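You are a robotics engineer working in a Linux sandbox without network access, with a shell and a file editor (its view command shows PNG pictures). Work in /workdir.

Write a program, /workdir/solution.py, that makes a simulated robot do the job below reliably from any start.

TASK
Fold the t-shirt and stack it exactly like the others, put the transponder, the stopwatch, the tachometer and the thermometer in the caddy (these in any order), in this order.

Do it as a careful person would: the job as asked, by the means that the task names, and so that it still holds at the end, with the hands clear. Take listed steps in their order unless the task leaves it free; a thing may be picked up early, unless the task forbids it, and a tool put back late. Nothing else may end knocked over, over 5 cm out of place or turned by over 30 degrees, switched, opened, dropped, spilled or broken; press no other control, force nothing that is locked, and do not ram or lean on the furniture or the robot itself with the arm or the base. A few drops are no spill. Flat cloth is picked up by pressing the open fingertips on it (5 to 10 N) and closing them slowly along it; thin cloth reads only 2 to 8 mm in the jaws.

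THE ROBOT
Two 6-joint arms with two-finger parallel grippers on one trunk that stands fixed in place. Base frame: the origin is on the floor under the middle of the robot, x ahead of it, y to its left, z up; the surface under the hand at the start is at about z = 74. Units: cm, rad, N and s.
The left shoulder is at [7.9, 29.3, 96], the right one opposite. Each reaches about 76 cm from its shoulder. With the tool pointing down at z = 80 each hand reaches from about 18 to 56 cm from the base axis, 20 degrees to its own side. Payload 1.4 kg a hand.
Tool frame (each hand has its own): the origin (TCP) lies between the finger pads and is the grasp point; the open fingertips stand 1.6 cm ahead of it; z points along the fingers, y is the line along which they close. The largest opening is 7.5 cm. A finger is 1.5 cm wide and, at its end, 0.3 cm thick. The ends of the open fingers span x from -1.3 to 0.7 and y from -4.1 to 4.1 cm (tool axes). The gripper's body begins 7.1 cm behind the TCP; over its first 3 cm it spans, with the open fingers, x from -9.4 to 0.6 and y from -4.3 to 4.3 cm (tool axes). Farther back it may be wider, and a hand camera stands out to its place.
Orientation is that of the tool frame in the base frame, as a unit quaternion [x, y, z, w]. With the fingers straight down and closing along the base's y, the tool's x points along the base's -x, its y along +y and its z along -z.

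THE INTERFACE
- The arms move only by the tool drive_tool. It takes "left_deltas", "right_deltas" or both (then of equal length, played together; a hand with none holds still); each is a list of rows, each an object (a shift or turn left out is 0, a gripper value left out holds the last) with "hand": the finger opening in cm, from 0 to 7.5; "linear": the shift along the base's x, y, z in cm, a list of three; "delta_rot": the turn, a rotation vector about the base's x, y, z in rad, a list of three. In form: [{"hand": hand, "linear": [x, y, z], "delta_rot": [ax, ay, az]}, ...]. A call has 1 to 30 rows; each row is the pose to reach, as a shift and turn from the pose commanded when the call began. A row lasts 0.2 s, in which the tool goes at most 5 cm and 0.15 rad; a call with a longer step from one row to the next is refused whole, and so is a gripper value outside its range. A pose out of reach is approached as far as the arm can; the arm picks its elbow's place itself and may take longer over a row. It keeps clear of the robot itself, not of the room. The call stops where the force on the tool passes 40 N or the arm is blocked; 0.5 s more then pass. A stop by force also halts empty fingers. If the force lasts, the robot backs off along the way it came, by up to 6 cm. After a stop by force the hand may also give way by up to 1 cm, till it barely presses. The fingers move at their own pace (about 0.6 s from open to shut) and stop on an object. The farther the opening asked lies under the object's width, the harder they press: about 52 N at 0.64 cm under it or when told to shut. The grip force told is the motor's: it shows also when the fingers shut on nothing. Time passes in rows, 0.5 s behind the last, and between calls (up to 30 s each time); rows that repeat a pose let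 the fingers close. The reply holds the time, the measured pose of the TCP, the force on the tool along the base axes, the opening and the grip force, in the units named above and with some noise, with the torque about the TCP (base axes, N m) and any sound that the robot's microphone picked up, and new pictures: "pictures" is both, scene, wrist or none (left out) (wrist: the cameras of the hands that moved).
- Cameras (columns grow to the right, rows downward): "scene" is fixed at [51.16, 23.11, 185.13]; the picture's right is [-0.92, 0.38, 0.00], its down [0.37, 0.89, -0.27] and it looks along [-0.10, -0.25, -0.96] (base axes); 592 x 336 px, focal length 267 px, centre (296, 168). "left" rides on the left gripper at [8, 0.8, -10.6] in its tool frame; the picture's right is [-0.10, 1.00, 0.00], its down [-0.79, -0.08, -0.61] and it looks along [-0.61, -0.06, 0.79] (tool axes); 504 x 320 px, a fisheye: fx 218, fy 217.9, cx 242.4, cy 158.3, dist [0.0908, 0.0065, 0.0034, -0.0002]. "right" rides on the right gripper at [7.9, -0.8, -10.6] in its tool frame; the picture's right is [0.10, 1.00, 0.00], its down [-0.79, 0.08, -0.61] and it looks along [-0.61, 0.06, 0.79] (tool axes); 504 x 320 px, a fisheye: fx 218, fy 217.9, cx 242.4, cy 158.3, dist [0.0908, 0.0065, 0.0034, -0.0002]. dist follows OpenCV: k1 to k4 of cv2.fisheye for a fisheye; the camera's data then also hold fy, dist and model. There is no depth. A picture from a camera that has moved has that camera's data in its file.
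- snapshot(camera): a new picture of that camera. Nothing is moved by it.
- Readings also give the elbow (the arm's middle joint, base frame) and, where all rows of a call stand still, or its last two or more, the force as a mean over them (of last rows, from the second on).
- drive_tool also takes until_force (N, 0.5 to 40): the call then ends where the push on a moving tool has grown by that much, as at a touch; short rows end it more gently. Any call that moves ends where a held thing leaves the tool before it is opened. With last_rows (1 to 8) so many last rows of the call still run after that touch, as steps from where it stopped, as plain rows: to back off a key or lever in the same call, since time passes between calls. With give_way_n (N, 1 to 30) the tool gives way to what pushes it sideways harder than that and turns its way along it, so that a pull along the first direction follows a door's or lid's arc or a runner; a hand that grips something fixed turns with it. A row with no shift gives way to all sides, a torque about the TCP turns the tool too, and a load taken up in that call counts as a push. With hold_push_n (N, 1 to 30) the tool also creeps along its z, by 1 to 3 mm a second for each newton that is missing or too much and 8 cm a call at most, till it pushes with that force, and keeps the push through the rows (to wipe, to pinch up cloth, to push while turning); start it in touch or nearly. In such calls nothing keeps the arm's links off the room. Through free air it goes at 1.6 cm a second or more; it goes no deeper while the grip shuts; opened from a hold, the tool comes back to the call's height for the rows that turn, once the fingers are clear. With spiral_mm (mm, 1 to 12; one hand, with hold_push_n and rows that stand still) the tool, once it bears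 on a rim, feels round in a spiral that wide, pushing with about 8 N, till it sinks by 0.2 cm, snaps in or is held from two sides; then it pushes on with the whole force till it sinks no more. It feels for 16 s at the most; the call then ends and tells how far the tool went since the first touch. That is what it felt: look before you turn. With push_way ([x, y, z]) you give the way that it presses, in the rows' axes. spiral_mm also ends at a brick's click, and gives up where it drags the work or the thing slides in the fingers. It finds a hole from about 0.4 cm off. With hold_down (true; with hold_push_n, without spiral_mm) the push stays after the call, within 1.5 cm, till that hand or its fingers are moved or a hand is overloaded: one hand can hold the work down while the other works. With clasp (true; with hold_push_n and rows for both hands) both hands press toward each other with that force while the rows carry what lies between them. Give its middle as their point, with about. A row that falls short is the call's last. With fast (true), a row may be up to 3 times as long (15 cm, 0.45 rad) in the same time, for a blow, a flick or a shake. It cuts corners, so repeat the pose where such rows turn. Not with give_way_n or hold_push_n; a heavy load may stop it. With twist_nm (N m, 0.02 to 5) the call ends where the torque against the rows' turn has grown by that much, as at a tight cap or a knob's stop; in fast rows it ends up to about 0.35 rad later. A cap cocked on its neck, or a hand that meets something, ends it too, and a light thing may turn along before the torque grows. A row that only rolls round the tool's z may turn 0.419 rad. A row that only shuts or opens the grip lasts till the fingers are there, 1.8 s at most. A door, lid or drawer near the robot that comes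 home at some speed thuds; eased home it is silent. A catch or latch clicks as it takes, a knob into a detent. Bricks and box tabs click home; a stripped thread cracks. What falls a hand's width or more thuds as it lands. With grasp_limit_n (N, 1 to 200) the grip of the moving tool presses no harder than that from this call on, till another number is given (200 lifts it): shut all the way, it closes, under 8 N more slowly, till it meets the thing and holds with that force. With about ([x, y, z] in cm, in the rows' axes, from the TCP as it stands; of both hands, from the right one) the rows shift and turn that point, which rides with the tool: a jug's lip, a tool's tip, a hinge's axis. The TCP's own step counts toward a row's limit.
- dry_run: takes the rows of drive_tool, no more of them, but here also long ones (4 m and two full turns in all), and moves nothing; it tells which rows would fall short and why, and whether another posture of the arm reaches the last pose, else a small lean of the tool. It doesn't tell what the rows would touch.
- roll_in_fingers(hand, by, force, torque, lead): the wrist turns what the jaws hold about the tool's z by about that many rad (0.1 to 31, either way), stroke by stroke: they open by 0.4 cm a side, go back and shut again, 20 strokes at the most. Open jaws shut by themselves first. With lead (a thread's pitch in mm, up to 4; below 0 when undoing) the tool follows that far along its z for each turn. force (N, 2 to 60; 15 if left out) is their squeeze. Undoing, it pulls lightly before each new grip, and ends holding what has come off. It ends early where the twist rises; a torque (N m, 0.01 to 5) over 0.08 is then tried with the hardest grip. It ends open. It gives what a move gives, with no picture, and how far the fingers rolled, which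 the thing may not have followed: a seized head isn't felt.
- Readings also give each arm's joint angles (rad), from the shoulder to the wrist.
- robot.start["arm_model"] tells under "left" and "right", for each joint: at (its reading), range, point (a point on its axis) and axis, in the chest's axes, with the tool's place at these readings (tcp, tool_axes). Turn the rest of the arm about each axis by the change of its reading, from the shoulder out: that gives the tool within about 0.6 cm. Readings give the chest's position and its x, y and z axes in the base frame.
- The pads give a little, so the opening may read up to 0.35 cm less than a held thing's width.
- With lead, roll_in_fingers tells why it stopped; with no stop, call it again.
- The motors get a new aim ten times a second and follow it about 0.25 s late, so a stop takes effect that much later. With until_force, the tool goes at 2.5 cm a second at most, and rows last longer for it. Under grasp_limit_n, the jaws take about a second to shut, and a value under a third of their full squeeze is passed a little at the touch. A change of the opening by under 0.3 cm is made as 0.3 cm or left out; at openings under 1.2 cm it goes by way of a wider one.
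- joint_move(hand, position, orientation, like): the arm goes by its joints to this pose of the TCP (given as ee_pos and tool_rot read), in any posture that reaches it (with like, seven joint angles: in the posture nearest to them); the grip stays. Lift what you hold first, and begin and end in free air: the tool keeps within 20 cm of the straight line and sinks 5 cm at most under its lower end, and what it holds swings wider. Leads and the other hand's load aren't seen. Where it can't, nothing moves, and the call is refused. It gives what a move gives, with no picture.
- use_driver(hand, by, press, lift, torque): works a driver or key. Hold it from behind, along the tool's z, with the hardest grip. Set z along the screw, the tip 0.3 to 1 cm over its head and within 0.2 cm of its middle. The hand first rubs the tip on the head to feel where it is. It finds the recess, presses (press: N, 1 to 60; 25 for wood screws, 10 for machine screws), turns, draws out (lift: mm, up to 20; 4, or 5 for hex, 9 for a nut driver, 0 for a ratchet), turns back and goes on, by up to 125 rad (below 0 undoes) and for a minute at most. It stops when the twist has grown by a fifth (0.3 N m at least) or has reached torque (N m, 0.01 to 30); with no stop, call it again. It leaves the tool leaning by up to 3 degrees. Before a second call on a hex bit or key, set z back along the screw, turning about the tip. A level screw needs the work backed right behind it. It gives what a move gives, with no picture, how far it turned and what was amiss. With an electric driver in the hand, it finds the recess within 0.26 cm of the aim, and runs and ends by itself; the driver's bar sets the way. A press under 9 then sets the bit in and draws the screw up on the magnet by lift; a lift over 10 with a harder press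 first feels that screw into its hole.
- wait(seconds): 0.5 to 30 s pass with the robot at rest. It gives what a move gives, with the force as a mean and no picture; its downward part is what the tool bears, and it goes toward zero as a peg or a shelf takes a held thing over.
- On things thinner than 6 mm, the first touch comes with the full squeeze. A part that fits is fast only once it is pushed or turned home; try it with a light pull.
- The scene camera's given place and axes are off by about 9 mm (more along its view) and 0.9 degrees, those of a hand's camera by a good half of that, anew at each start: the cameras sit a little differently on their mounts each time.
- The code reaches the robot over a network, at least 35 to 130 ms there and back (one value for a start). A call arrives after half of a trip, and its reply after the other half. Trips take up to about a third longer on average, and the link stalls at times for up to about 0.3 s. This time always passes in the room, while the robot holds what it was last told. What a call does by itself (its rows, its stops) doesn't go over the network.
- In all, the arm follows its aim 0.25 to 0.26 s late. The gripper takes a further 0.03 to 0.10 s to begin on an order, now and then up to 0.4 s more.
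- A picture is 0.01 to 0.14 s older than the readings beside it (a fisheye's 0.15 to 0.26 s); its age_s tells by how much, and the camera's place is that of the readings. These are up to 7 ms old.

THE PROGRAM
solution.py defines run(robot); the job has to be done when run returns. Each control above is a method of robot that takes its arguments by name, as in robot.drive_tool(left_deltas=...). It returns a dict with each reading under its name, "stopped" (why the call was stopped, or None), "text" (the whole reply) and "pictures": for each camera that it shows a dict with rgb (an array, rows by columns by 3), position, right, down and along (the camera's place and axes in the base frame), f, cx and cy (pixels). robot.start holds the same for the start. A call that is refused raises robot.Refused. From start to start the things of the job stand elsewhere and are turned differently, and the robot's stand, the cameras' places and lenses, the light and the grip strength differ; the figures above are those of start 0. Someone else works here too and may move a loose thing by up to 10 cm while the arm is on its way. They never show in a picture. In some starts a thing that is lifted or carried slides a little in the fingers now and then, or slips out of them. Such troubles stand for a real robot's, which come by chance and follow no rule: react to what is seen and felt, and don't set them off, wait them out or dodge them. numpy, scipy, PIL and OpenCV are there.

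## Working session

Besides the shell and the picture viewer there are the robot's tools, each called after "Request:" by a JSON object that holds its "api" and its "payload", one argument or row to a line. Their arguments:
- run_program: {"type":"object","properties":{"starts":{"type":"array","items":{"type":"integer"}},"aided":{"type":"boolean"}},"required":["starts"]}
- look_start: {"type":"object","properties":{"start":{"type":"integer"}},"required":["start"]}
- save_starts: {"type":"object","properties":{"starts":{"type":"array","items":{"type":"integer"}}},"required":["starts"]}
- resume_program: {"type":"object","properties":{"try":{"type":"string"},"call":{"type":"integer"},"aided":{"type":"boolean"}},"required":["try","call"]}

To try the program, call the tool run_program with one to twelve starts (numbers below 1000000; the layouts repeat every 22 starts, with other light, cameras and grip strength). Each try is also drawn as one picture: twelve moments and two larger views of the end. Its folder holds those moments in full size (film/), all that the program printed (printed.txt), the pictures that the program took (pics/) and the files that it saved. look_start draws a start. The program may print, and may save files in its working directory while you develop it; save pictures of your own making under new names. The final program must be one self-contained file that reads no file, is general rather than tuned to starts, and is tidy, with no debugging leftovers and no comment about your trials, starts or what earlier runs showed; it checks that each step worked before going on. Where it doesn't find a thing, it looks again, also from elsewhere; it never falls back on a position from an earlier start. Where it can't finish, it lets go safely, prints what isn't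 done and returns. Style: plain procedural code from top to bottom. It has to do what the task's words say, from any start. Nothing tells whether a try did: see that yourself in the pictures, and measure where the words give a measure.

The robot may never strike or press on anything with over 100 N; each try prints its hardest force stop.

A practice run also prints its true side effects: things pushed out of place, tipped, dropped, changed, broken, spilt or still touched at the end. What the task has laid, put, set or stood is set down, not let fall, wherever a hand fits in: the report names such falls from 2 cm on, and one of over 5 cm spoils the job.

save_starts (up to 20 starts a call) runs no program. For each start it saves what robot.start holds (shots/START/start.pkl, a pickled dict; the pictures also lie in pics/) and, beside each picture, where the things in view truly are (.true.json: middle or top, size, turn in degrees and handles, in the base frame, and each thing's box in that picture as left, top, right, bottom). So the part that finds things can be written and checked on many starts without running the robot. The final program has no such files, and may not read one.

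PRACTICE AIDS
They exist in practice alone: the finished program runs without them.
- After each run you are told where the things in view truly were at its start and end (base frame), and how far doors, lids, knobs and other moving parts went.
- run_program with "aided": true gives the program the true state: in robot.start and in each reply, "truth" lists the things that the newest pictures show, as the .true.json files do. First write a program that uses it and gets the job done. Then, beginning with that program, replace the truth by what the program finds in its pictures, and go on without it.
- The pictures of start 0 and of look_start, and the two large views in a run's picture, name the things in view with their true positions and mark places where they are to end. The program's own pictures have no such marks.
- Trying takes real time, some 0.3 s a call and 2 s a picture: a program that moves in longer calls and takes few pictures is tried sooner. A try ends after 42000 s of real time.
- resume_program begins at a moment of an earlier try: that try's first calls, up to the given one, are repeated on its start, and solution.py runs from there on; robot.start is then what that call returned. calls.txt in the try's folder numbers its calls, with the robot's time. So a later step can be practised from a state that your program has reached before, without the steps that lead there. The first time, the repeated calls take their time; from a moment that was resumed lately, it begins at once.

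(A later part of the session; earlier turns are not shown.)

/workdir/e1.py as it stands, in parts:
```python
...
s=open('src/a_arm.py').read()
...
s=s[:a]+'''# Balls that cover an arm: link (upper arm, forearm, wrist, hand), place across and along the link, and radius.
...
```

View /workdir/v/s.png

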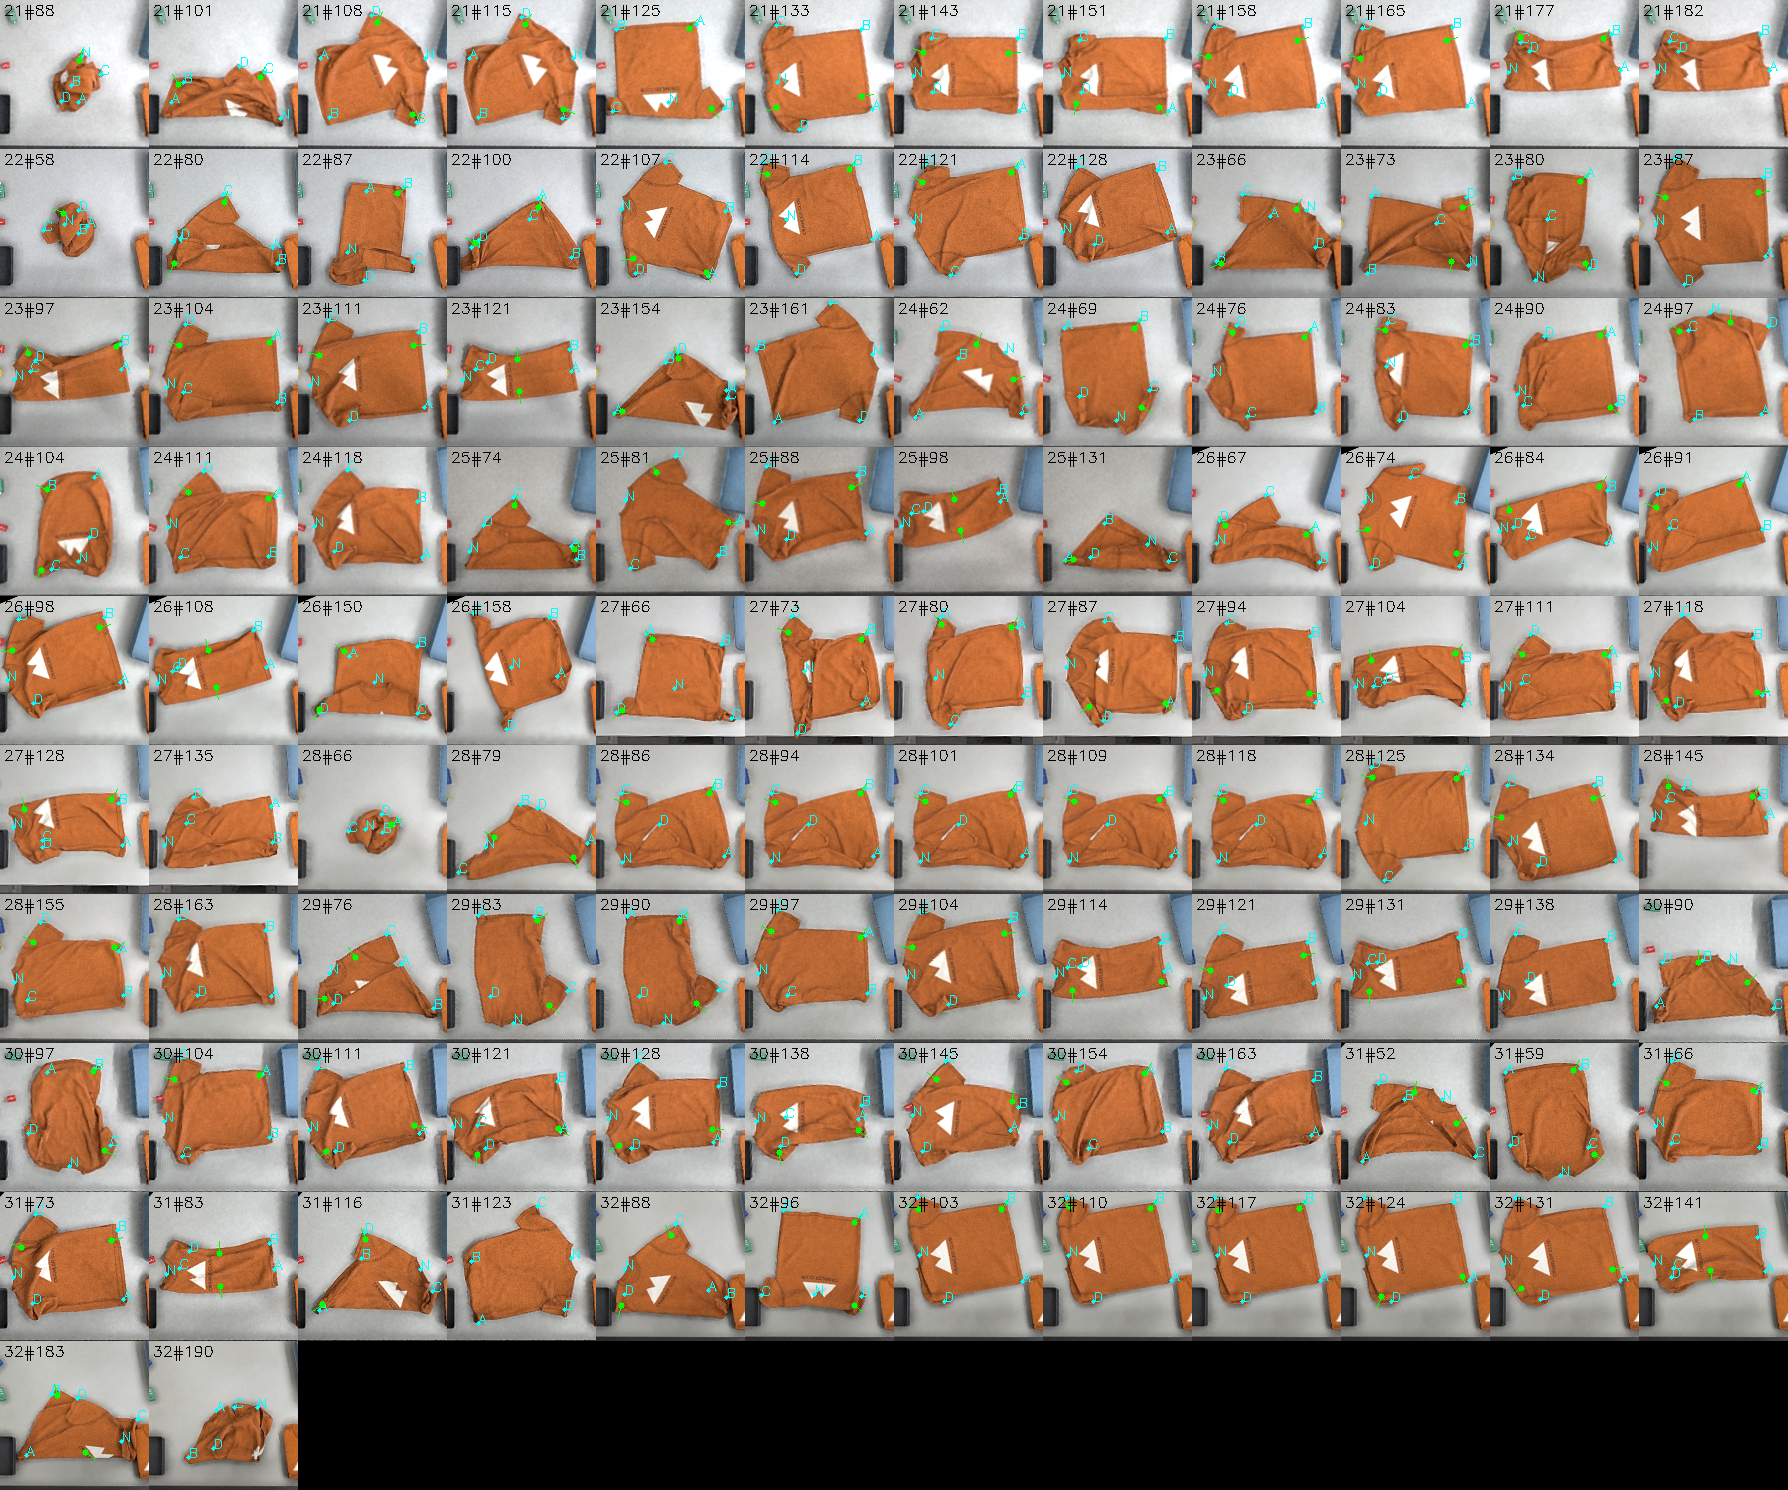

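```bash
cd /workdir && export OMP_NUM_THREADS=1 && cat view7.py; for s in 23 25 26 31 32; do echo "== $s"; grep -E "^(VARIANT|PLACE|STRIP|STACK|JUTS|PRINT|END)|stack_strip|LANDED.*across" runs/019_start$s/log.txt | grep -v peek | cut -c1-260; done; python view6.py 019 6 4.5 23:87,97,111,121 31:73,83 29:104,114,121,131 32:131,141 26:98,108 21:165,177 28:134,145
```

```text
# view7.py run starts: peeks and final views of the stacking
from view6 import *
run=sys.argv[1]; rows=[]
for st in sys.argv[2:]:
    rig,S=states(run,int(st)); L=load(f'runs/{run}_start{st}'); ims=[]
    for r in L:
        if ('peek' in r['who'] or 'neatly' in r['who']) and r['pictures']:
            c,p=list(r['pictures'].items())[0]
            if c=='scene':
                if 'peek' in r['who']: continue
                P=np.array(rig['boxes']['pile']); im,to=canvas(rig,S[r['n']]['pic'],5.5,80.5,P[1],P[0]-20,P[0]+20,20)
                cv2.polylines(im,[np.array([to(q) for q in placed(P,CORNERS*[12.2,10.75])])],True,(0,255,0))
                t=S[r['n']]['truth']
                if t:
                    for c,q in zip('ABCDN',t['own_corners']+[t['neck']]): cv2.putText(im,c,to(q),0,0.45,(255,255,0))
                im=cv2.resize(im,(220,220))
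            else: im=cv2.resize(p['rgb'][:,:,::-1],(346,220))
            cv2.putText(im,f"{st}#{r['n']}{c[0]}",(3,15),0,0.5,(0,255,255)); ims.append(im)
    rows.append(np.hstack(ims))
W=max(r.shape[1] for r in rows); cv2.imwrite('v/s.png',np.vstack([np.pad(r,((0,0),(0,W-r.shape[1]),(0,0))) for r in rows]))
== 23
VARIANT 1 -0.15 {'bite': 2.4, 'gap': 5.4, 'dip': 0.6, 'force': 6}
PLACE [45.16, -24.01, 0.06] 0.6
STRIP [ 9.3  9.7 10.  10.2 10.2 10.1  9.7] [12.3  9.9  8.1  7.5  8.2 10.6 12.4] neck 0.07 [-0.5 -0.1] v [-0.4  1.  47.6] umax 12.5 white 0.0 axis 0.8 -0.005
STRIP [ 9.   9.6  9.9 10.3 10.4 10.3 10.1] [11.8 10.   8.8  7.8  8.2 10.5 12.7] neck 0.14 [-1.6 -0.6] v [-0.6  0.7 47.7] umax 12.7 white 58.625 axis 0.9 0.003
STACK cost 0.64
#122 t=285.2 real=6933 stack_strip/pinch L[33.1 -1.6 75.8] F[ 3 -4  8] g5.4/0 R[52.9 -2.3 76.4] F[-7 -1  5] g5.36/0 
#123 t=287.1 real=6998 stack_strip/pinch L[35.1 -1.9 75.6] F[-1 -2 10] g0.21/60 R[51.1 -1.9 76.5] F[3 1 6] g0.53/9 
#124 t=294.2 real=7296 stack_strip/glide L[ 37.9 -20.4 108.4] F[ 2 -4  3] g0.21/60 R[ 39.1 -38.1 108.8] F[1 0 0] g0.49/6 
#125 t=296.1 real=7391 stack_strip/glide L[ 39.1 -29.4 106. ] F[-1  4 -1] g0.21/60 R[ 39.7 -47.5 107.7] F[-1  2 -2] g0.34/60 
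#129 t=302.3 real=7727 stack_strip/glide L[ 19.4 -28.9  81.7] F[ 2 -3  0] g0.21/60 R[ 18.9 -47.3  82.2] F[ 1 -3  0] g0.34/60 
#133 t=304.5 real=7867 stack_strip/let_go L[ 21.7 -24.4  91.4] F[ 5 -3 -2] g2.39/0 R[ 21.4 -51.5  92.1] F[-2  2 -2] g2.43/0 
JUTS [2.5 2.6 2. ]
PRINT [1.9 3.9] 3.0
END False A[ 32.5 -32.2  78.3] B[ 28.3 -50.7  75.7] C[ 33.3 -46.3  78.3] D[ 35.8 -30.8  79. ] N[ 42.3 -35.   76.9] top 82.9 open 0.34 [[40.8, -27.9, 78.3], [16.5, -28.2, 79.0], [16.6, -48.7, 80.0], [38.9, -49.4, 78.5]] [([28.9, -39.5, 77.1], -89.0), ([28.7, -4
== 25
VARIANT 3 -0.15 {'bite': 3.2, 'gap': 5.4, 'dip': 0.6, 'force': 6}
PLACE [53.56, -11.3, 0.24] 4.0
STRIP [ 7.8  9.6 10.6 11.  10.9 10.7 10.7] [10.4  9.9  8.9  8.6  9.1 11.3 12.7] neck 0.12 [-1.4 -0.5] v [ 0.9  2.1 47.4] umax 12.7 white 56.9375 axis -0.2 0.034
STACK cost 0.96
#99 t=226.8 real=5490 stack_strip/pinch L[38.7  8.2 76.2] F[-1  1  9] g5.38/0 R[57.7 11.2 79. ] F[-4 -3  8] g5.38/0 
#100 t=229.0 real=5545 stack_strip/pinch L[40.3  8.7 76. ] F[-3  0  8] g0.32/6 R[54.6 11.  76.9] F[-2 -2  7] g0.35/51 
#101 t=236.7 real=5833 stack_strip/glide L[ 39.6 -11.  109.5] F[-4  5 -5] g0.22/56 R[ 40.8 -28.5 109.6] F[ 2  1 -2] g0.35/51 
#102 t=238.6 real=5913 stack_strip/glide L[ 41.4 -22.7 108. ] F[-3  4 -1] g0.22/56 R[ 41.1 -40.2 107.9] F[-3  3 -3] g0.35/50 
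#106 t=244.8 real=6182 stack_strip/glide L[ 20.  -23.1  81.3] F[ 0  0 -1] g0.22/56 R[ 19.4 -39.3  81.2] F[-1  0  1] g0.35/50 
#110 t=252.4 real=6581 stack_strip/let_go L[ 22.5 -18.6  90.8] F[ 6 -6  0] g2.42/0 R[ 21.8 -43.8  91.4] F[-1  1 -1] g2.45/0 
JUTS [5.9 3.2 1.6]
END False A[ 36.5 -22.6  78.3] B[ 29.1 -43.3  78.1] C[ 36.6 -38.   78.2] D[ 32.3 -22.6  76.1] N[ 43.3 -31.   77.1] top 82.6 open 0.41 [[39.7, -45.0, 77.7], [37.1, -15.9, 74.6], [17.3, -22.0, 78.4], [17.4, -43.8, 78.5]] [([29.9, -33.0, 77.1], -89.0), ([29.8, -3
== 26
VARIANT 4 0.15 {'bite': 2.4, 'gap': 5.4, 'dip': 0.6, 'force': 6}
PLACE [51.56, -21.62, 0.24] 4.1
STRIP [14.8 13.   9.8  8.8  9.6 11.2 12.6] [12.  12.1 11.8 11.6 11.1 10.8 10.4] neck 0.08 [ 0.5 -1. ] v [-0.6  1.  47.3] umax 14.8 white 60.4375 axis -1.1 0.03
STRIP [ 9.9 10.3 10.8 11.  11.1 11.  10.7] [12.2 10.   9.9  9.7  9.9 10.9 12.4] neck 0.08 [-1.  -0.4] v [ 0.2  1.  47.1] umax 12.4 white 57.6875 axis -0.5 0.021
STACK cost 0.78
#109 t=236.6 real=5517 stack_strip/pinch L[34.3 -2.2 76.2] F[ 1 -2  7] g5.42/0 R[56.   0.6 76.2] F[-7 -2  6] g5.42/0 
#110 t=238.7 real=5582 stack_strip/pinch L[36.  -2.1 76.1] F[-2 -1  8] g0.31/54 R[54.4  0.8 76.2] F[-5 -2  6] g0.22/50 
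#111 t=245.8 real=5861 stack_strip/glide L[ 39.4 -25.7 108.7] F[ 4 -8  4] g0.28/53 R[ 40.5 -45.4 108.7] F[-1  4 -2] g0.22/50 
#112 t=247.1 real=5904 stack_strip/glide L[ 40.3 -32.1 107.2] F[ 4 -8  1] g0.28/53 R[ 40.8 -52.1 107.7] F[ 1 -2  2] g0.22/50 
#116 t=253.8 real=6201 stack_strip/glide L[ 19.9 -33.1  82.7] F[ 2 -1  0] g0.25/52 R[ 19.  -52.2  82.5] F[0 6 0] g0.22/50 
#120 t=256.4 real=6287 stack_strip/let_go L[ 21.4 -28.6  92.5] F[ 5 -4 -1] g2.36/0 R[ 21.5 -56.6  92.2] F[-1  1  0] g2.42/0 
JUTS [5.6 2.9 0.5]
PRINT [1.1 3.7] 3.0
END False A[ 36.4 -30.9  77.8] B[ 33.7 -55.   76.5] C[ 36.8 -48.4  78.7] D[ 34.7 -31.8  79.7] N[ 41.5 -34.6  78.3] top 82.2 open 0.37 [[41.8, -31.6, 76.5], [17.1, -30.1, 80.1], [16.6, -52.3, 81.4], [39.2, -52.7, 80.7]] [([30.1, -42.8, 77.1], -89.0)]
== 31
VARIANT 9 -0.15 {'bite': 2.4, 'gap': 5.4, 'dip': 0.6, 'force': 6}
PLACE [43.0, -15.29, 0.0] 0.0
STRIP [ 9.5 10.  10.1 10.2 10.1 10.   9.6] [11.5 10.6  8.9  8.1  8.2 10.2 12. ] neck 0.23 [-0.6 -0.3] v [-0.2  1.1 48.2] umax 12.0 white 51.5 axis 2.5 -0.036
STACK cost 0.39
#84 t=207.8 real=4725 stack_strip/pinch L[33.7  6.2 76.3] F[-1  2  5] g5.41/0 R[53.1  6.7 76. ] F[3 2 6] g5.36/0 
#85 t=209.8 real=4816 stack_strip/pinch L[35.6  6.1 76.3] F[ 0 -3  9] g0.5/8 R[52.   6.9 75.9] F[5 1 7] g0.31/6 
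#86 t=217.5 real=5144 stack_strip/glide L[ 41.1 -21.7 107. ] F[-4  7 -4] g0.3/52 R[ 41.4 -39.4 107.5] F[0 1 0] g0.19/52 
#87 t=218.5 real=5178 stack_strip/glide L[ 41.5 -23.9 107. ] F[ 5 -8  2] g0.3/52 R[ 41.7 -41.7 107.2] F[1 0 0] g0.19/52 
#91 t=225.2 real=5437 stack_strip/glide L[ 20.9 -23.5  82.1] F[0 0 0] g0.29/52 R[ 19.9 -40.4  82.4] F[-1  1  0] g0.19/52 
#95 t=227.9 real=5534 stack_strip/let_go L[ 21.3 -18.8  91.5] F[-4  3  0] g2.39/0 R[ 21.8 -44.5  92.2] F[ 1 -2  1] g2.39/0 
JUTS [6.7 1.2 0. ]
PRINT [1.1 5.1] 1.9
END False A[ 37.1 -22.7  78.2] B[ 31.7 -43.1  78.2] C[ 35.4 -40.3  78.2] D[ 37.7 -25.2  78.2] N[ 42.3 -23.6  77.8] top 82.3 open 0.37 [[37.9, -44.4, 78.3], [39.1, -16.7, 74.9], [16.9, -21.1, 79.4], [16.3, -41.1, 79.8]] [([31.1, -33.0, 77.1], -91.0)]
== 32
VARIANT 10 0.15 {'bite': 3.2, 'gap': 5.4, 'dip': 0.6, 'force': 6}
PLACE [53.45, -6.92, 0.18] 4.5
STRIP [12.1 11.5 10.8  9.2  9.7 12.7 12.5] [10.5 11.  11.4 11.6 11.5 11.3 11.1] neck 0.1 [-0.2  0.3] v [ 0.3  1.2 48.2] umax 12.8 white 56.1875 axis -1.1 0.036
STACK cost 4.4
#142 t=342.9 real=6868 stack_strip/pinch L[39.9 15.9 76.8] F[-2  4 13] g5.43/0 R[59.4 14.9 77.4] F[-4 -4  8] g5.4/0 
#143 t=346.1 real=6993 stack_strip/pinch L[42.  15.5 76.3] F[-4  0  8] g0.27/44 R[57.7 15.7 76.1] F[ 1 -2  7] g0.18/57 
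#144 t=353.1 real=7275 stack_strip/glide L[ 39.2  -4.  109.5] F[-4  4 -5] g0.27/43 R[ 41.  -21.9 108.4] F[4 0 1] g0.18/57 
#145 t=354.5 real=7357 stack_strip/glide L[ 40.9 -13.2 108.4] F[-5  6 -5] g0.27/43 R[ 41.1 -31.2 107.3] F[2 0 1] g0.18/57 
#149 t=360.5 real=7724 stack_strip/glide L[ 19.8 -14.   82. ] F[-4  3  0] g0.27/42 R[ 19.8 -31.4  81.9] F[-1  0  1] g0.18/57 
#153 t=363.1 real=7880 stack_strip/let_go L[22.1 -9.2 92.1] F[-2  1 -1] g2.37/0 R[ 22.  -35.8  91.9] F[ 2  0 -1] g2.37/0 
JUTS [3.7 4.5 3.4]
END False A[ 37.1 -14.5  78.5] B[ 31.4 -35.7  74.4] C[ 38.2 -33.6  74.1] D[ 29.6 -10.8  77.9] N[ 44.6 -17.6  77.2] top 81.9 open 0.41 [[42.0, -11.8, 78.0], [16.7, -11.8, 80.5], [17.2, -32.3, 79.9], [38.4, -36.4, 74.5]] []
```

View /workdir/v/s.png

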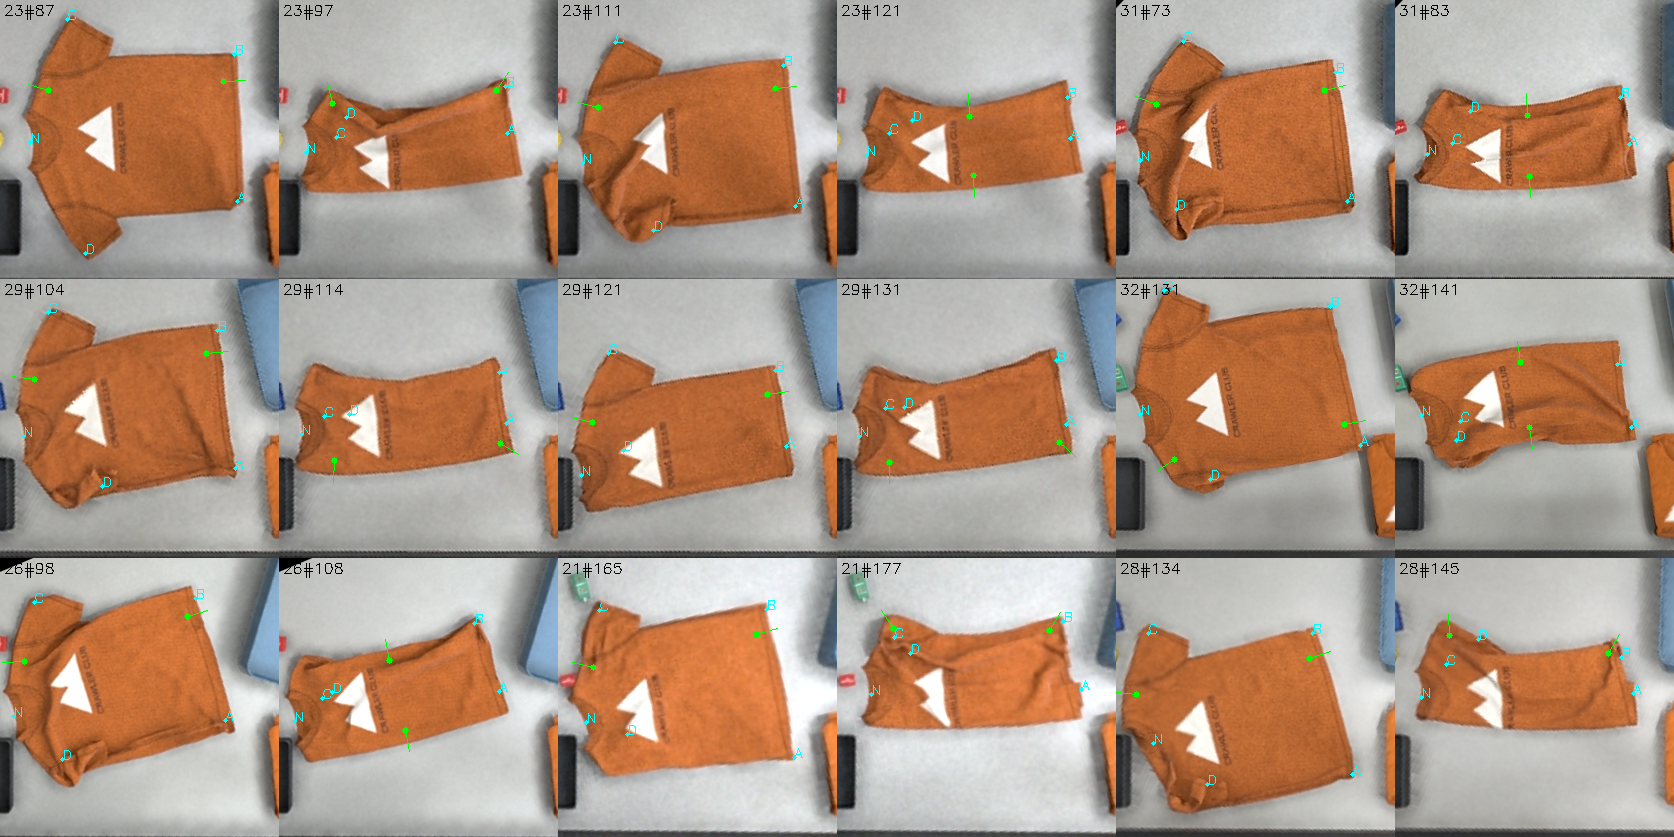

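```bash
cd /workdir && export OMP_NUM_THREADS=1 && sed -i "s/if ('peek' in r\['who'\] or/if ('strip\/peek' in r['who'] or/" view7.py && python view7.py 019 23 26 31 32 && python -c "
import cv2; a=cv2.imread('v/s.png'); cv2.imwrite('v/s.png',cv2.resize(a,None,fx=.8,fy=.8,interpolation=cv2.INTER_AREA))"; for s in 23 29 31 26; do grep -A12 "^RELAY fold" runs/019_start$s/log.txt | grep -vE "peek|let_go|withdraw|look_at" | cut -c1-220 | tail -8; done
```

```text
RELAY fold {'left': array([53.9, 18.3]), 'right': array([ 54.9, -21.1])} 0.1 False
PINCH {'left': (array([52.2, 19.3]), -1.79, [-0.05, -0.05, -1.0], -0.21), 'right': (array([ 56.3, -20. ]), 1.66, [0.1, 0.07, -0.99], 0.09)}
#112 t=262.3 real=6244 fold_sides/lay_anew/pinch L[52.8 21.9 75.7] F[-8  1  5] g5.22/0 R[ 56.4 -22.7  75.8] F[-8  0  4] g5.19/0 
#113 t=263.9 real=6289 fold_sides/lay_anew/pinch L[52.5 20.  75.7] F[3 2 6] g0.23/60 R[ 56.3 -20.6  75.8] F[-4 -2  5] g0.36/6 
#114 t=271.0 real=6601 fold_sides/lay_anew/glide L[30.2 16.9 95.6] F[-4  0 -2] g0.23/60 R[ 35.2 -22.1  93.1] F[-5  0 -2] g0.36/7 
#115 t=274.2 real=6767 fold_sides/lay_anew/glide L[53.6 18.4 78. ] F[-8  1  1] g0.23/60 R[ 54.9 -20.7  78.6] F[-10  -2   1] g0.36/6 
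PEEK A[ 45.3 -23.6  74.2] B[ 54.7 -22.7  76. ] C[46.4 16.6 75. ] D[49.4 11.4 74.5] N[41.8 21.6 74.2] top 78.4 open 0.51
LANDED {'left': array([-0.2,  0. ,  0.1]), 'right': array([-0.2,  0.2,  0.2])} True
RELAY fold {'left': array([53.1, 29. ]), 'right': array([ 57.1, -10. ])} 0.1 False
PINCH {'left': (array([44.2, 29.2]), -1.78, [-0.01, -0.06, -1.0], -0.21), 'right': (array([50.3, -9.5]), 1.73, [-0.01, 0.06, -1.0], 0.16)}
#122 t=299.3 real=7345 fold_sides/lay_anew/pinch L[45.2 31.8 75.6] F[1 0 6] g5.25/0 R[ 51.  -11.9  75.7] F[-1  0  6] g5.21/0 
#123 t=301.0 real=7450 fold_sides/lay_anew/pinch L[44.8 29.6 75.6] F[2 1 6] g0.24/48 R[50.7 -9.9 75.8] F[-3 -3  6] g0.24/57 
#124 t=308.2 real=7767 fold_sides/lay_anew/glide L[26.3 25.5 95.7] F[2 0 0] g0.24/49 R[ 32.7 -12.7  94.1] F[3 2 1] g0.24/57 
#125 t=311.9 real=7933 fold_sides/lay_anew/glide L[53.2 28.9 78.1] F[-4 -1  0] g0.24/49 R[56.7 -9.7 78.4] F[-9 -4  1] g0.24/57 
PEEK A[ 43.6 -14.1  74.2] B[ 58.  -11.8  75.3] C[47.8 26.  75.9] D[47.4 21.9 74.4] N[41.4 32.  74.7] top 78.6 open 0.54
LANDED {'left': array([-0.2,  0. ,  0.1]), 'right': array([-0.3,  0.2,  0.2])} True
RELAY fold {'left': array([54. , 26.3]), 'right': array([ 52.6, -12.7])} 0.0 False
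PINCH {'left': (array([52.8, 28.1]), -1.93, [-0.05, -0.04, -1.0], -0.35), 'right': (array([55.9, -9.3]), 1.8, [0.19, 0.1, -0.98], 0.23)}
#74 t=184.2 real=4093 fold_sides/lay_anew/pinch L[54.  30.1 75.7] F[0 0 6] g5.23/0 R[ 56.2 -12.   75.8] F[-8 -3  7] g5.15/0 
#75 t=186.0 real=4160 fold_sides/lay_anew/pinch L[53.4 28.4 75.7] F[4 2 6] g0.32/6 R[ 55.8 -10.2  75.9] F[-3 -2  7] g0.28/47 
#76 t=193.3 real=4427 fold_sides/lay_anew/glide L[28.8 26.  95.4] F[-3  1 -2] g0.23/52 R[ 32.  -12.5  92.9] F[-4 -2 -2] g0.28/47 
#77 t=196.9 real=4559 fold_sides/lay_anew/glide L[54.  25.7 78.3] F[-10   1   1] g0.23/51 R[ 52.5 -12.4  78.3] F[-8 -3  1] g0.28/47 
PEEK A[ 43.9 -15.1  74.2] B[ 54.5 -13.1  75.5] C[44.3 24.3 74.7] D[51.2 20.2 74.1] N[42.  30.  74.5] top 78.3 open 0.49
LANDED {'left': array([-0.2, -0.1,  0.4]), 'right': array([-0.2,  0.2,  0.4])} True
RELAY fold {'left': array([52.1, 21.2]), 'right': array([ 60.5, -16.8])} 0.2 False
PINCH {'left': (array([53.1, 21.2]), -1.52, [0.12, -0.05, -0.99], -0.01), 'right': (array([ 62.9, -15. ]), 1.87, [0.37, 0.17, -0.91], 0.3)}
#99 t=212.8 real=4881 fold_sides/lay_anew/pinch L[53.1 24.  75.8] F[2 1 6] g5.24/0 R[ 63.  -18.   75.9] F[-9 -2  6] g5.24/0 
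#100 t=215.0 real=4977 fold_sides/lay_anew/pinch L[52.8 22.  75.8] F[0 1 7] g0.22/58 R[ 62.6 -16.5  76. ] F[ 2 -1  6] g0.25/58 
#101 t=222.4 real=5286 fold_sides/lay_anew/glide L[30.9 15.8 94.7] F[-3  1 -1] g0.22/58 R[ 41.3 -21.2  93. ] F[-5 -1 -2] g0.25/58 
#102 t=225.7 real=5425 fold_sides/lay_anew/glide L[52.1 21.1 78. ] F[-11   1   0] g0.22/58 R[ 59.7 -17.   78.2] F[-6 -2  1] g0.25/58 
PEEK A[ 46.3 -22.4  74.2] B[ 61.4 -16.5  75.7] C[44.7 16.8 74.1] D[46.2 14.6 74.1] N[40.5 22.8 75.6] top 79.2 open 0.53
LANDED {'left': array([-0.2, -0.1,  0.1]), 'right': array([-0.5,  0.1,  0.1])} True
```

View /workdir/v/s.png

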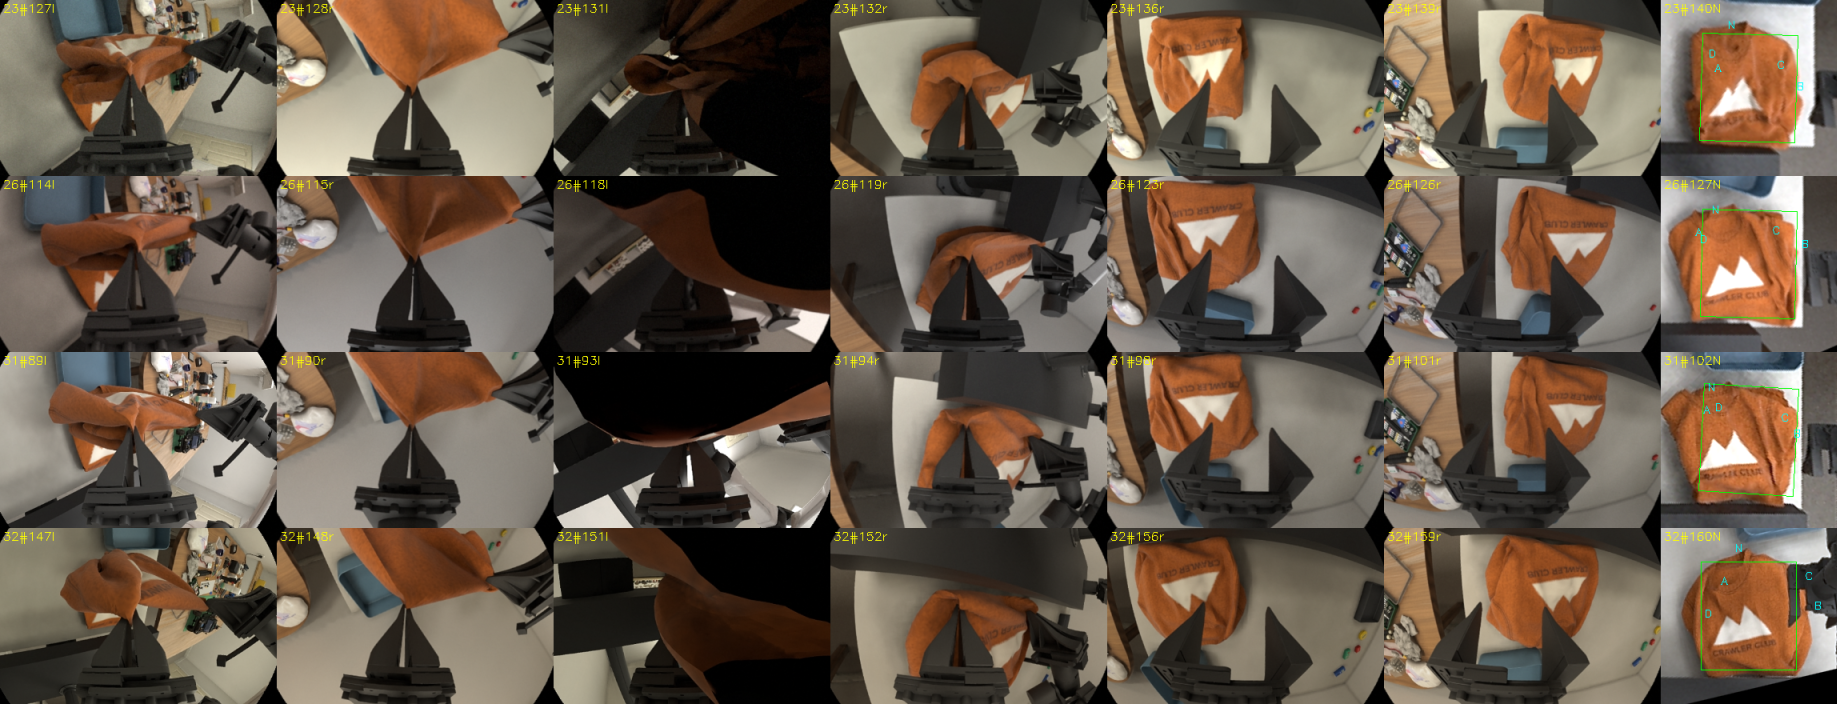

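```bash
cd /workdir && ls src && wc -l src/* && cat src/i_fold.py
```

```text
a_arm.py
b_move.py
c_cam.py
d_cal.py
dbg.py
e_shape.py
f_room.py
g_pinch.py
h_spread.py
i_fold.py
k_items.py
var.py
z_run.py
  158 src/a_arm.py
  245 src/b_move.py
  105 src/c_cam.py
  116 src/d_cal.py
   60 src/dbg.py
  124 src/e_shape.py
  142 src/f_room.py
  123 src/g_pinch.py
  248 src/h_spread.py
  127 src/i_fold.py
  216 src/k_items.py
    5 src/var.py
   22 src/z_run.py
 1691 total
# ---------------------------------------------------------------- folding and stacking the shirt

BANDS = np.arange(5, 42, 6)
CREASE = 23.0
PILE_EDGES = np.array([12.2, 10.75])


def edges_of(mask, frame):
    """Where the cloth ends to the near and to the far side of the frame's middle line, from the hem to the shoulders."""
    u, v = seen_from(frame, outline_of(mask)).T
    return np.array([[side * np.max(side * u[np.abs(v - band) < 2], initial=0) for band in BANDS] for side in (-1, 1)])


def read_strip(rig, mask, white):
    """The frame of the shirt with its sides folded under, and whether it lies straight, whole and of the right width."""
    local, misfit = fit_stretch(mask, NECK, 8, rig["place"])
    slope, foot = np.polyfit(BANDS, edges_of(mask, rig["place"]).mean(0), 1)
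    frame = np.append(placed(rig["place"], [foot, 0]), rig["place"][2] - np.arctan(slope))
    off = seen_from(frame, placed(local, NECK)) - NECK
    frame[:2] = placed(frame, [0, off[1]])
    (u, v), halves = seen_from(frame, outline_of(mask)).T, np.abs(edges_of(mask, frame))
    note("STRIP", halves[0], halves[1], "neck", round(misfit, 2), off, "v", np.percentile(v, [0, 8, 100]), "umax", round(np.abs(u).max(), 1), "white", area_of(white), "axis", round(foot, 1), round(slope, 3))
    return frame, (misfit < 0.26 and abs(off[0]) < 2.3 and np.abs(u).max() < 13 and halves.min() > 7 and np.percentile(v, 8) < 3.5
                   and 9.2 < halves[:, 3:].mean() < 12 and area_of(white) > 25)


def fold_sides(rig):
    """Spreads the shirt, and lays it face up with its sides folded under. Gives the mask and the frame of that strip."""
    done, folded = [("open", False)], False
    for _ in range(24):
        mask, white = look_at_shirt(rig, 1.2 if folded else 0.5)
        frame, score = read_strip(rig, mask, white) if folded else match_shirt(mask)
        if folded and score:
            return mask, frame
        area, face_up = area_of(mask), area_of(white & (np.linalg.norm(PLAN - placed(frame, PRINT_MIDDLE), axis=2) < 9)) > 8
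        note_match(frame, score, mask, white, face_up)
        lay = None
        if folded or area > 1280 or area > 1080 and score > 0.5 or area > 650 and fit_stretch(mask, NECK, 12)[1] < NECK_SEEN:
            lay = choose_lay(rig, lays_by_shape(rig, mask, frame, face_up, done))
        if not lay and area > 650 and done[-1][0] != "guess":
            lay = choose_lay(rig, lays_by_corners(rig, mask))
        done.append((lay["name"], lay["over"]) if lay else done[0])
        folded = lay and lay_anew(rig, lay) and lay["name"] == "fold"
        if not lay and (holder := pick_up_corner(rig, mask)):
            open_up(rig, holder)
    raise GivenUp("the shirt could not be spread and folded")


def stack_strip(rig, mask, frame):
    """Lifts the strip at its middle, so that it hangs in two, and trails it onto the pile, collar up. True if it did."""
    pile, edges = np.array(rig["boxes"]["pile"]), dict(zip(SIDES, edges_of(mask, frame)[:, 3]))
    inward = {"left": frame[2], "right": frame[2] + np.pi}
    spots = {s: (at_height(placed(frame, [edges[s] + SIGN[s] * LAYERS["bite"], CREASE]), TOUCH_LEVEL), inward[s]) for s in SIDES}
    twist = wrapped(pile[2] - np.pi / 2 - frame[2])
    plan, cost = plan_pinch(rig, spots, LAYERS, {s: twist - bearing(s, pile) + bearing(s, spots[s][0]) for s in SIDES}, 2)
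    note("STACK cost", round(cost, 2))
    if not pinch(rig, spots, plan, LAYERS):
        return False
    across = {s: seen_from(frame, true_tip(rig, s))[0] - 0.3 * SIGN[s] for s in SIDES}
    yaws = {s: yaw_of(plan[s]) + (frame[2] - yaw_of(plan[s])) % np.pi - np.pi / 2 for s in SIDES}

    def both(middle, z, share, lean=0.5):
        return {s: (at_height(placed([*middle, frame[2] + share * twist], [across[s], 0]), z),
                    tool_axes(yaws[s] + share * twist, lean, inward[s] + share * twist)) for s in SIDES}

    above, beside = placed(frame, [0, CREASE]), placed(pile, [10, 14])
    carry = [both(above, TABLE + 8, 0, 0), both(above, TABLE + 27, 0, 0.1), both(above, PILE_TOP + 28, 0.3, 0.2),
             both((above + beside) / 2, PILE_TOP + 30, 0.65, 0.3), both(beside, PILE_TOP + 30, 0.95)]
    lay = [both(np.maximum(placed(pile, [x, 0]), [18.8, -np.inf]), PILE_TOP + height, 1)
           for x, height in ((11.8, 28), (12, 24), (5, 20.5), (-4.5, 10), (-9.3, 5.5), (-11.2, 3))]
    if not (glide(rig, carry + lay[:1], (2.5, 3.5, 3, 3.5, 3.5, 2.5)) and peek(rig) and glide(rig, lay[1:], (1.5, 2, 2.5, 2, 1.2))):
        put_down(rig)
        return False
    note("LANDED", {s: true_tip(rig, s) - lay[-1][s][0] for s in spots}, across, peek(rig))
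    let_go(rig, {s: 4.5 * SIGN[s] * level(pile[2] + np.pi / 2) for s in SIDES}, 2.4)
    return True


def lies_neatly(rig):
    """Whether nothing juts out beyond the pile, and the top shirt shows its print where the others do."""
    pile, pictures, juts = np.array(rig["boxes"]["pile"]), [], []
    for side in (1, -1):
        above = within_reach("right", at_height(placed(pile, [-2.5, 0.8 + side * PILE_EDGES[1]]), PILE_TOP + 16),
                             tool_axes(pile[2], -0.25))
        withdraw(rig, {"left": parked(rig, "left"), "right": above}, {"right": 7.5})
        pictures.append(take_picture(rig, "right"))
    for picture, way in zip(pictures + [take_picture(rig, "scene")], np.array([[0, 1], [0, -1], [1, 0]])):
        cloth = colour_mask(plan_view(picture, PILE_TOP), "cloth") & covered(placed(pile, CORNERS * (PILE_EDGES + 7)))
        for patch in patches(morph(cloth, cv2.MORPH_OPEN, 2))[:1]:
            juts.append((seen_from(pile, outline_of(patch)) @ way).max() - PILE_EDGES @ np.abs(way))
    prints = [find_mark(picture, "print", pile) for picture in pictures]
    note("JUTS", np.array(juts))
    if any(outline is None for outline in prints):
        return False
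    eyes = [picture["position"] for picture in pictures]
    lines = [mark_place("print", outline) - eye for outline, eye in zip(prints, eyes)]
    middle = eyes[0] + np.linalg.lstsq(np.column_stack([lines[0], -lines[1]]), eyes[1] - eyes[0])[0][0] * lines[0]
    off = seen_from(pile, middle) + [4.3, 0]
    note("PRINT", off, round(middle[2] - PILE_TOP, 1))
    return max(juts, default=9) < 2 and abs(off[0]) < 3 and abs(off[1]) < 2 and middle[2] > PILE_TOP + 1


def take_off_pile(rig):
    """The right hand lifts the shirt off the pile again, and it is opened on the table. True if it got hold of it."""
    pile = np.array(rig["boxes"]["pile"])
    for place in ([6, -4], [0, 0], [0, 6], [-3, -6], [7, 5]):
        spots = {"right": (at_height(placed(pile, place), PILE_TOP + 0.6), pile[2] + np.pi / 2)}
        if pinch(rig, spots, plan_pinch(rig, spots, SHEET)[0], SHEET):
            drive(rig, stage({"right": pose_at("right", at_height(placed(pile, [6, 3]), PILE_TOP + 44))}, step=4))
            open_up(rig, "right")
            return True
    return False


def fold_shirt(rig):
    """Folds and stacks the shirt, and begins anew where that has not come out neatly."""
    rig["place"] = best_place(rig)
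    note("PLACE", rig["place"].round(2).tolist(), round(awkwardness(rig, rig["place"]), 1))
    for attempts_left in range(4, -1, -1):
        if stack_strip(rig, *fold_sides(rig)):
            neat = lies_neatly(rig)
            final_look(rig, neat)
            if neat:
                return
            if attempts_left and not take_off_pile(rig):
                break
    raise GivenUp("the shirt is not neatly folded on the pile")
```

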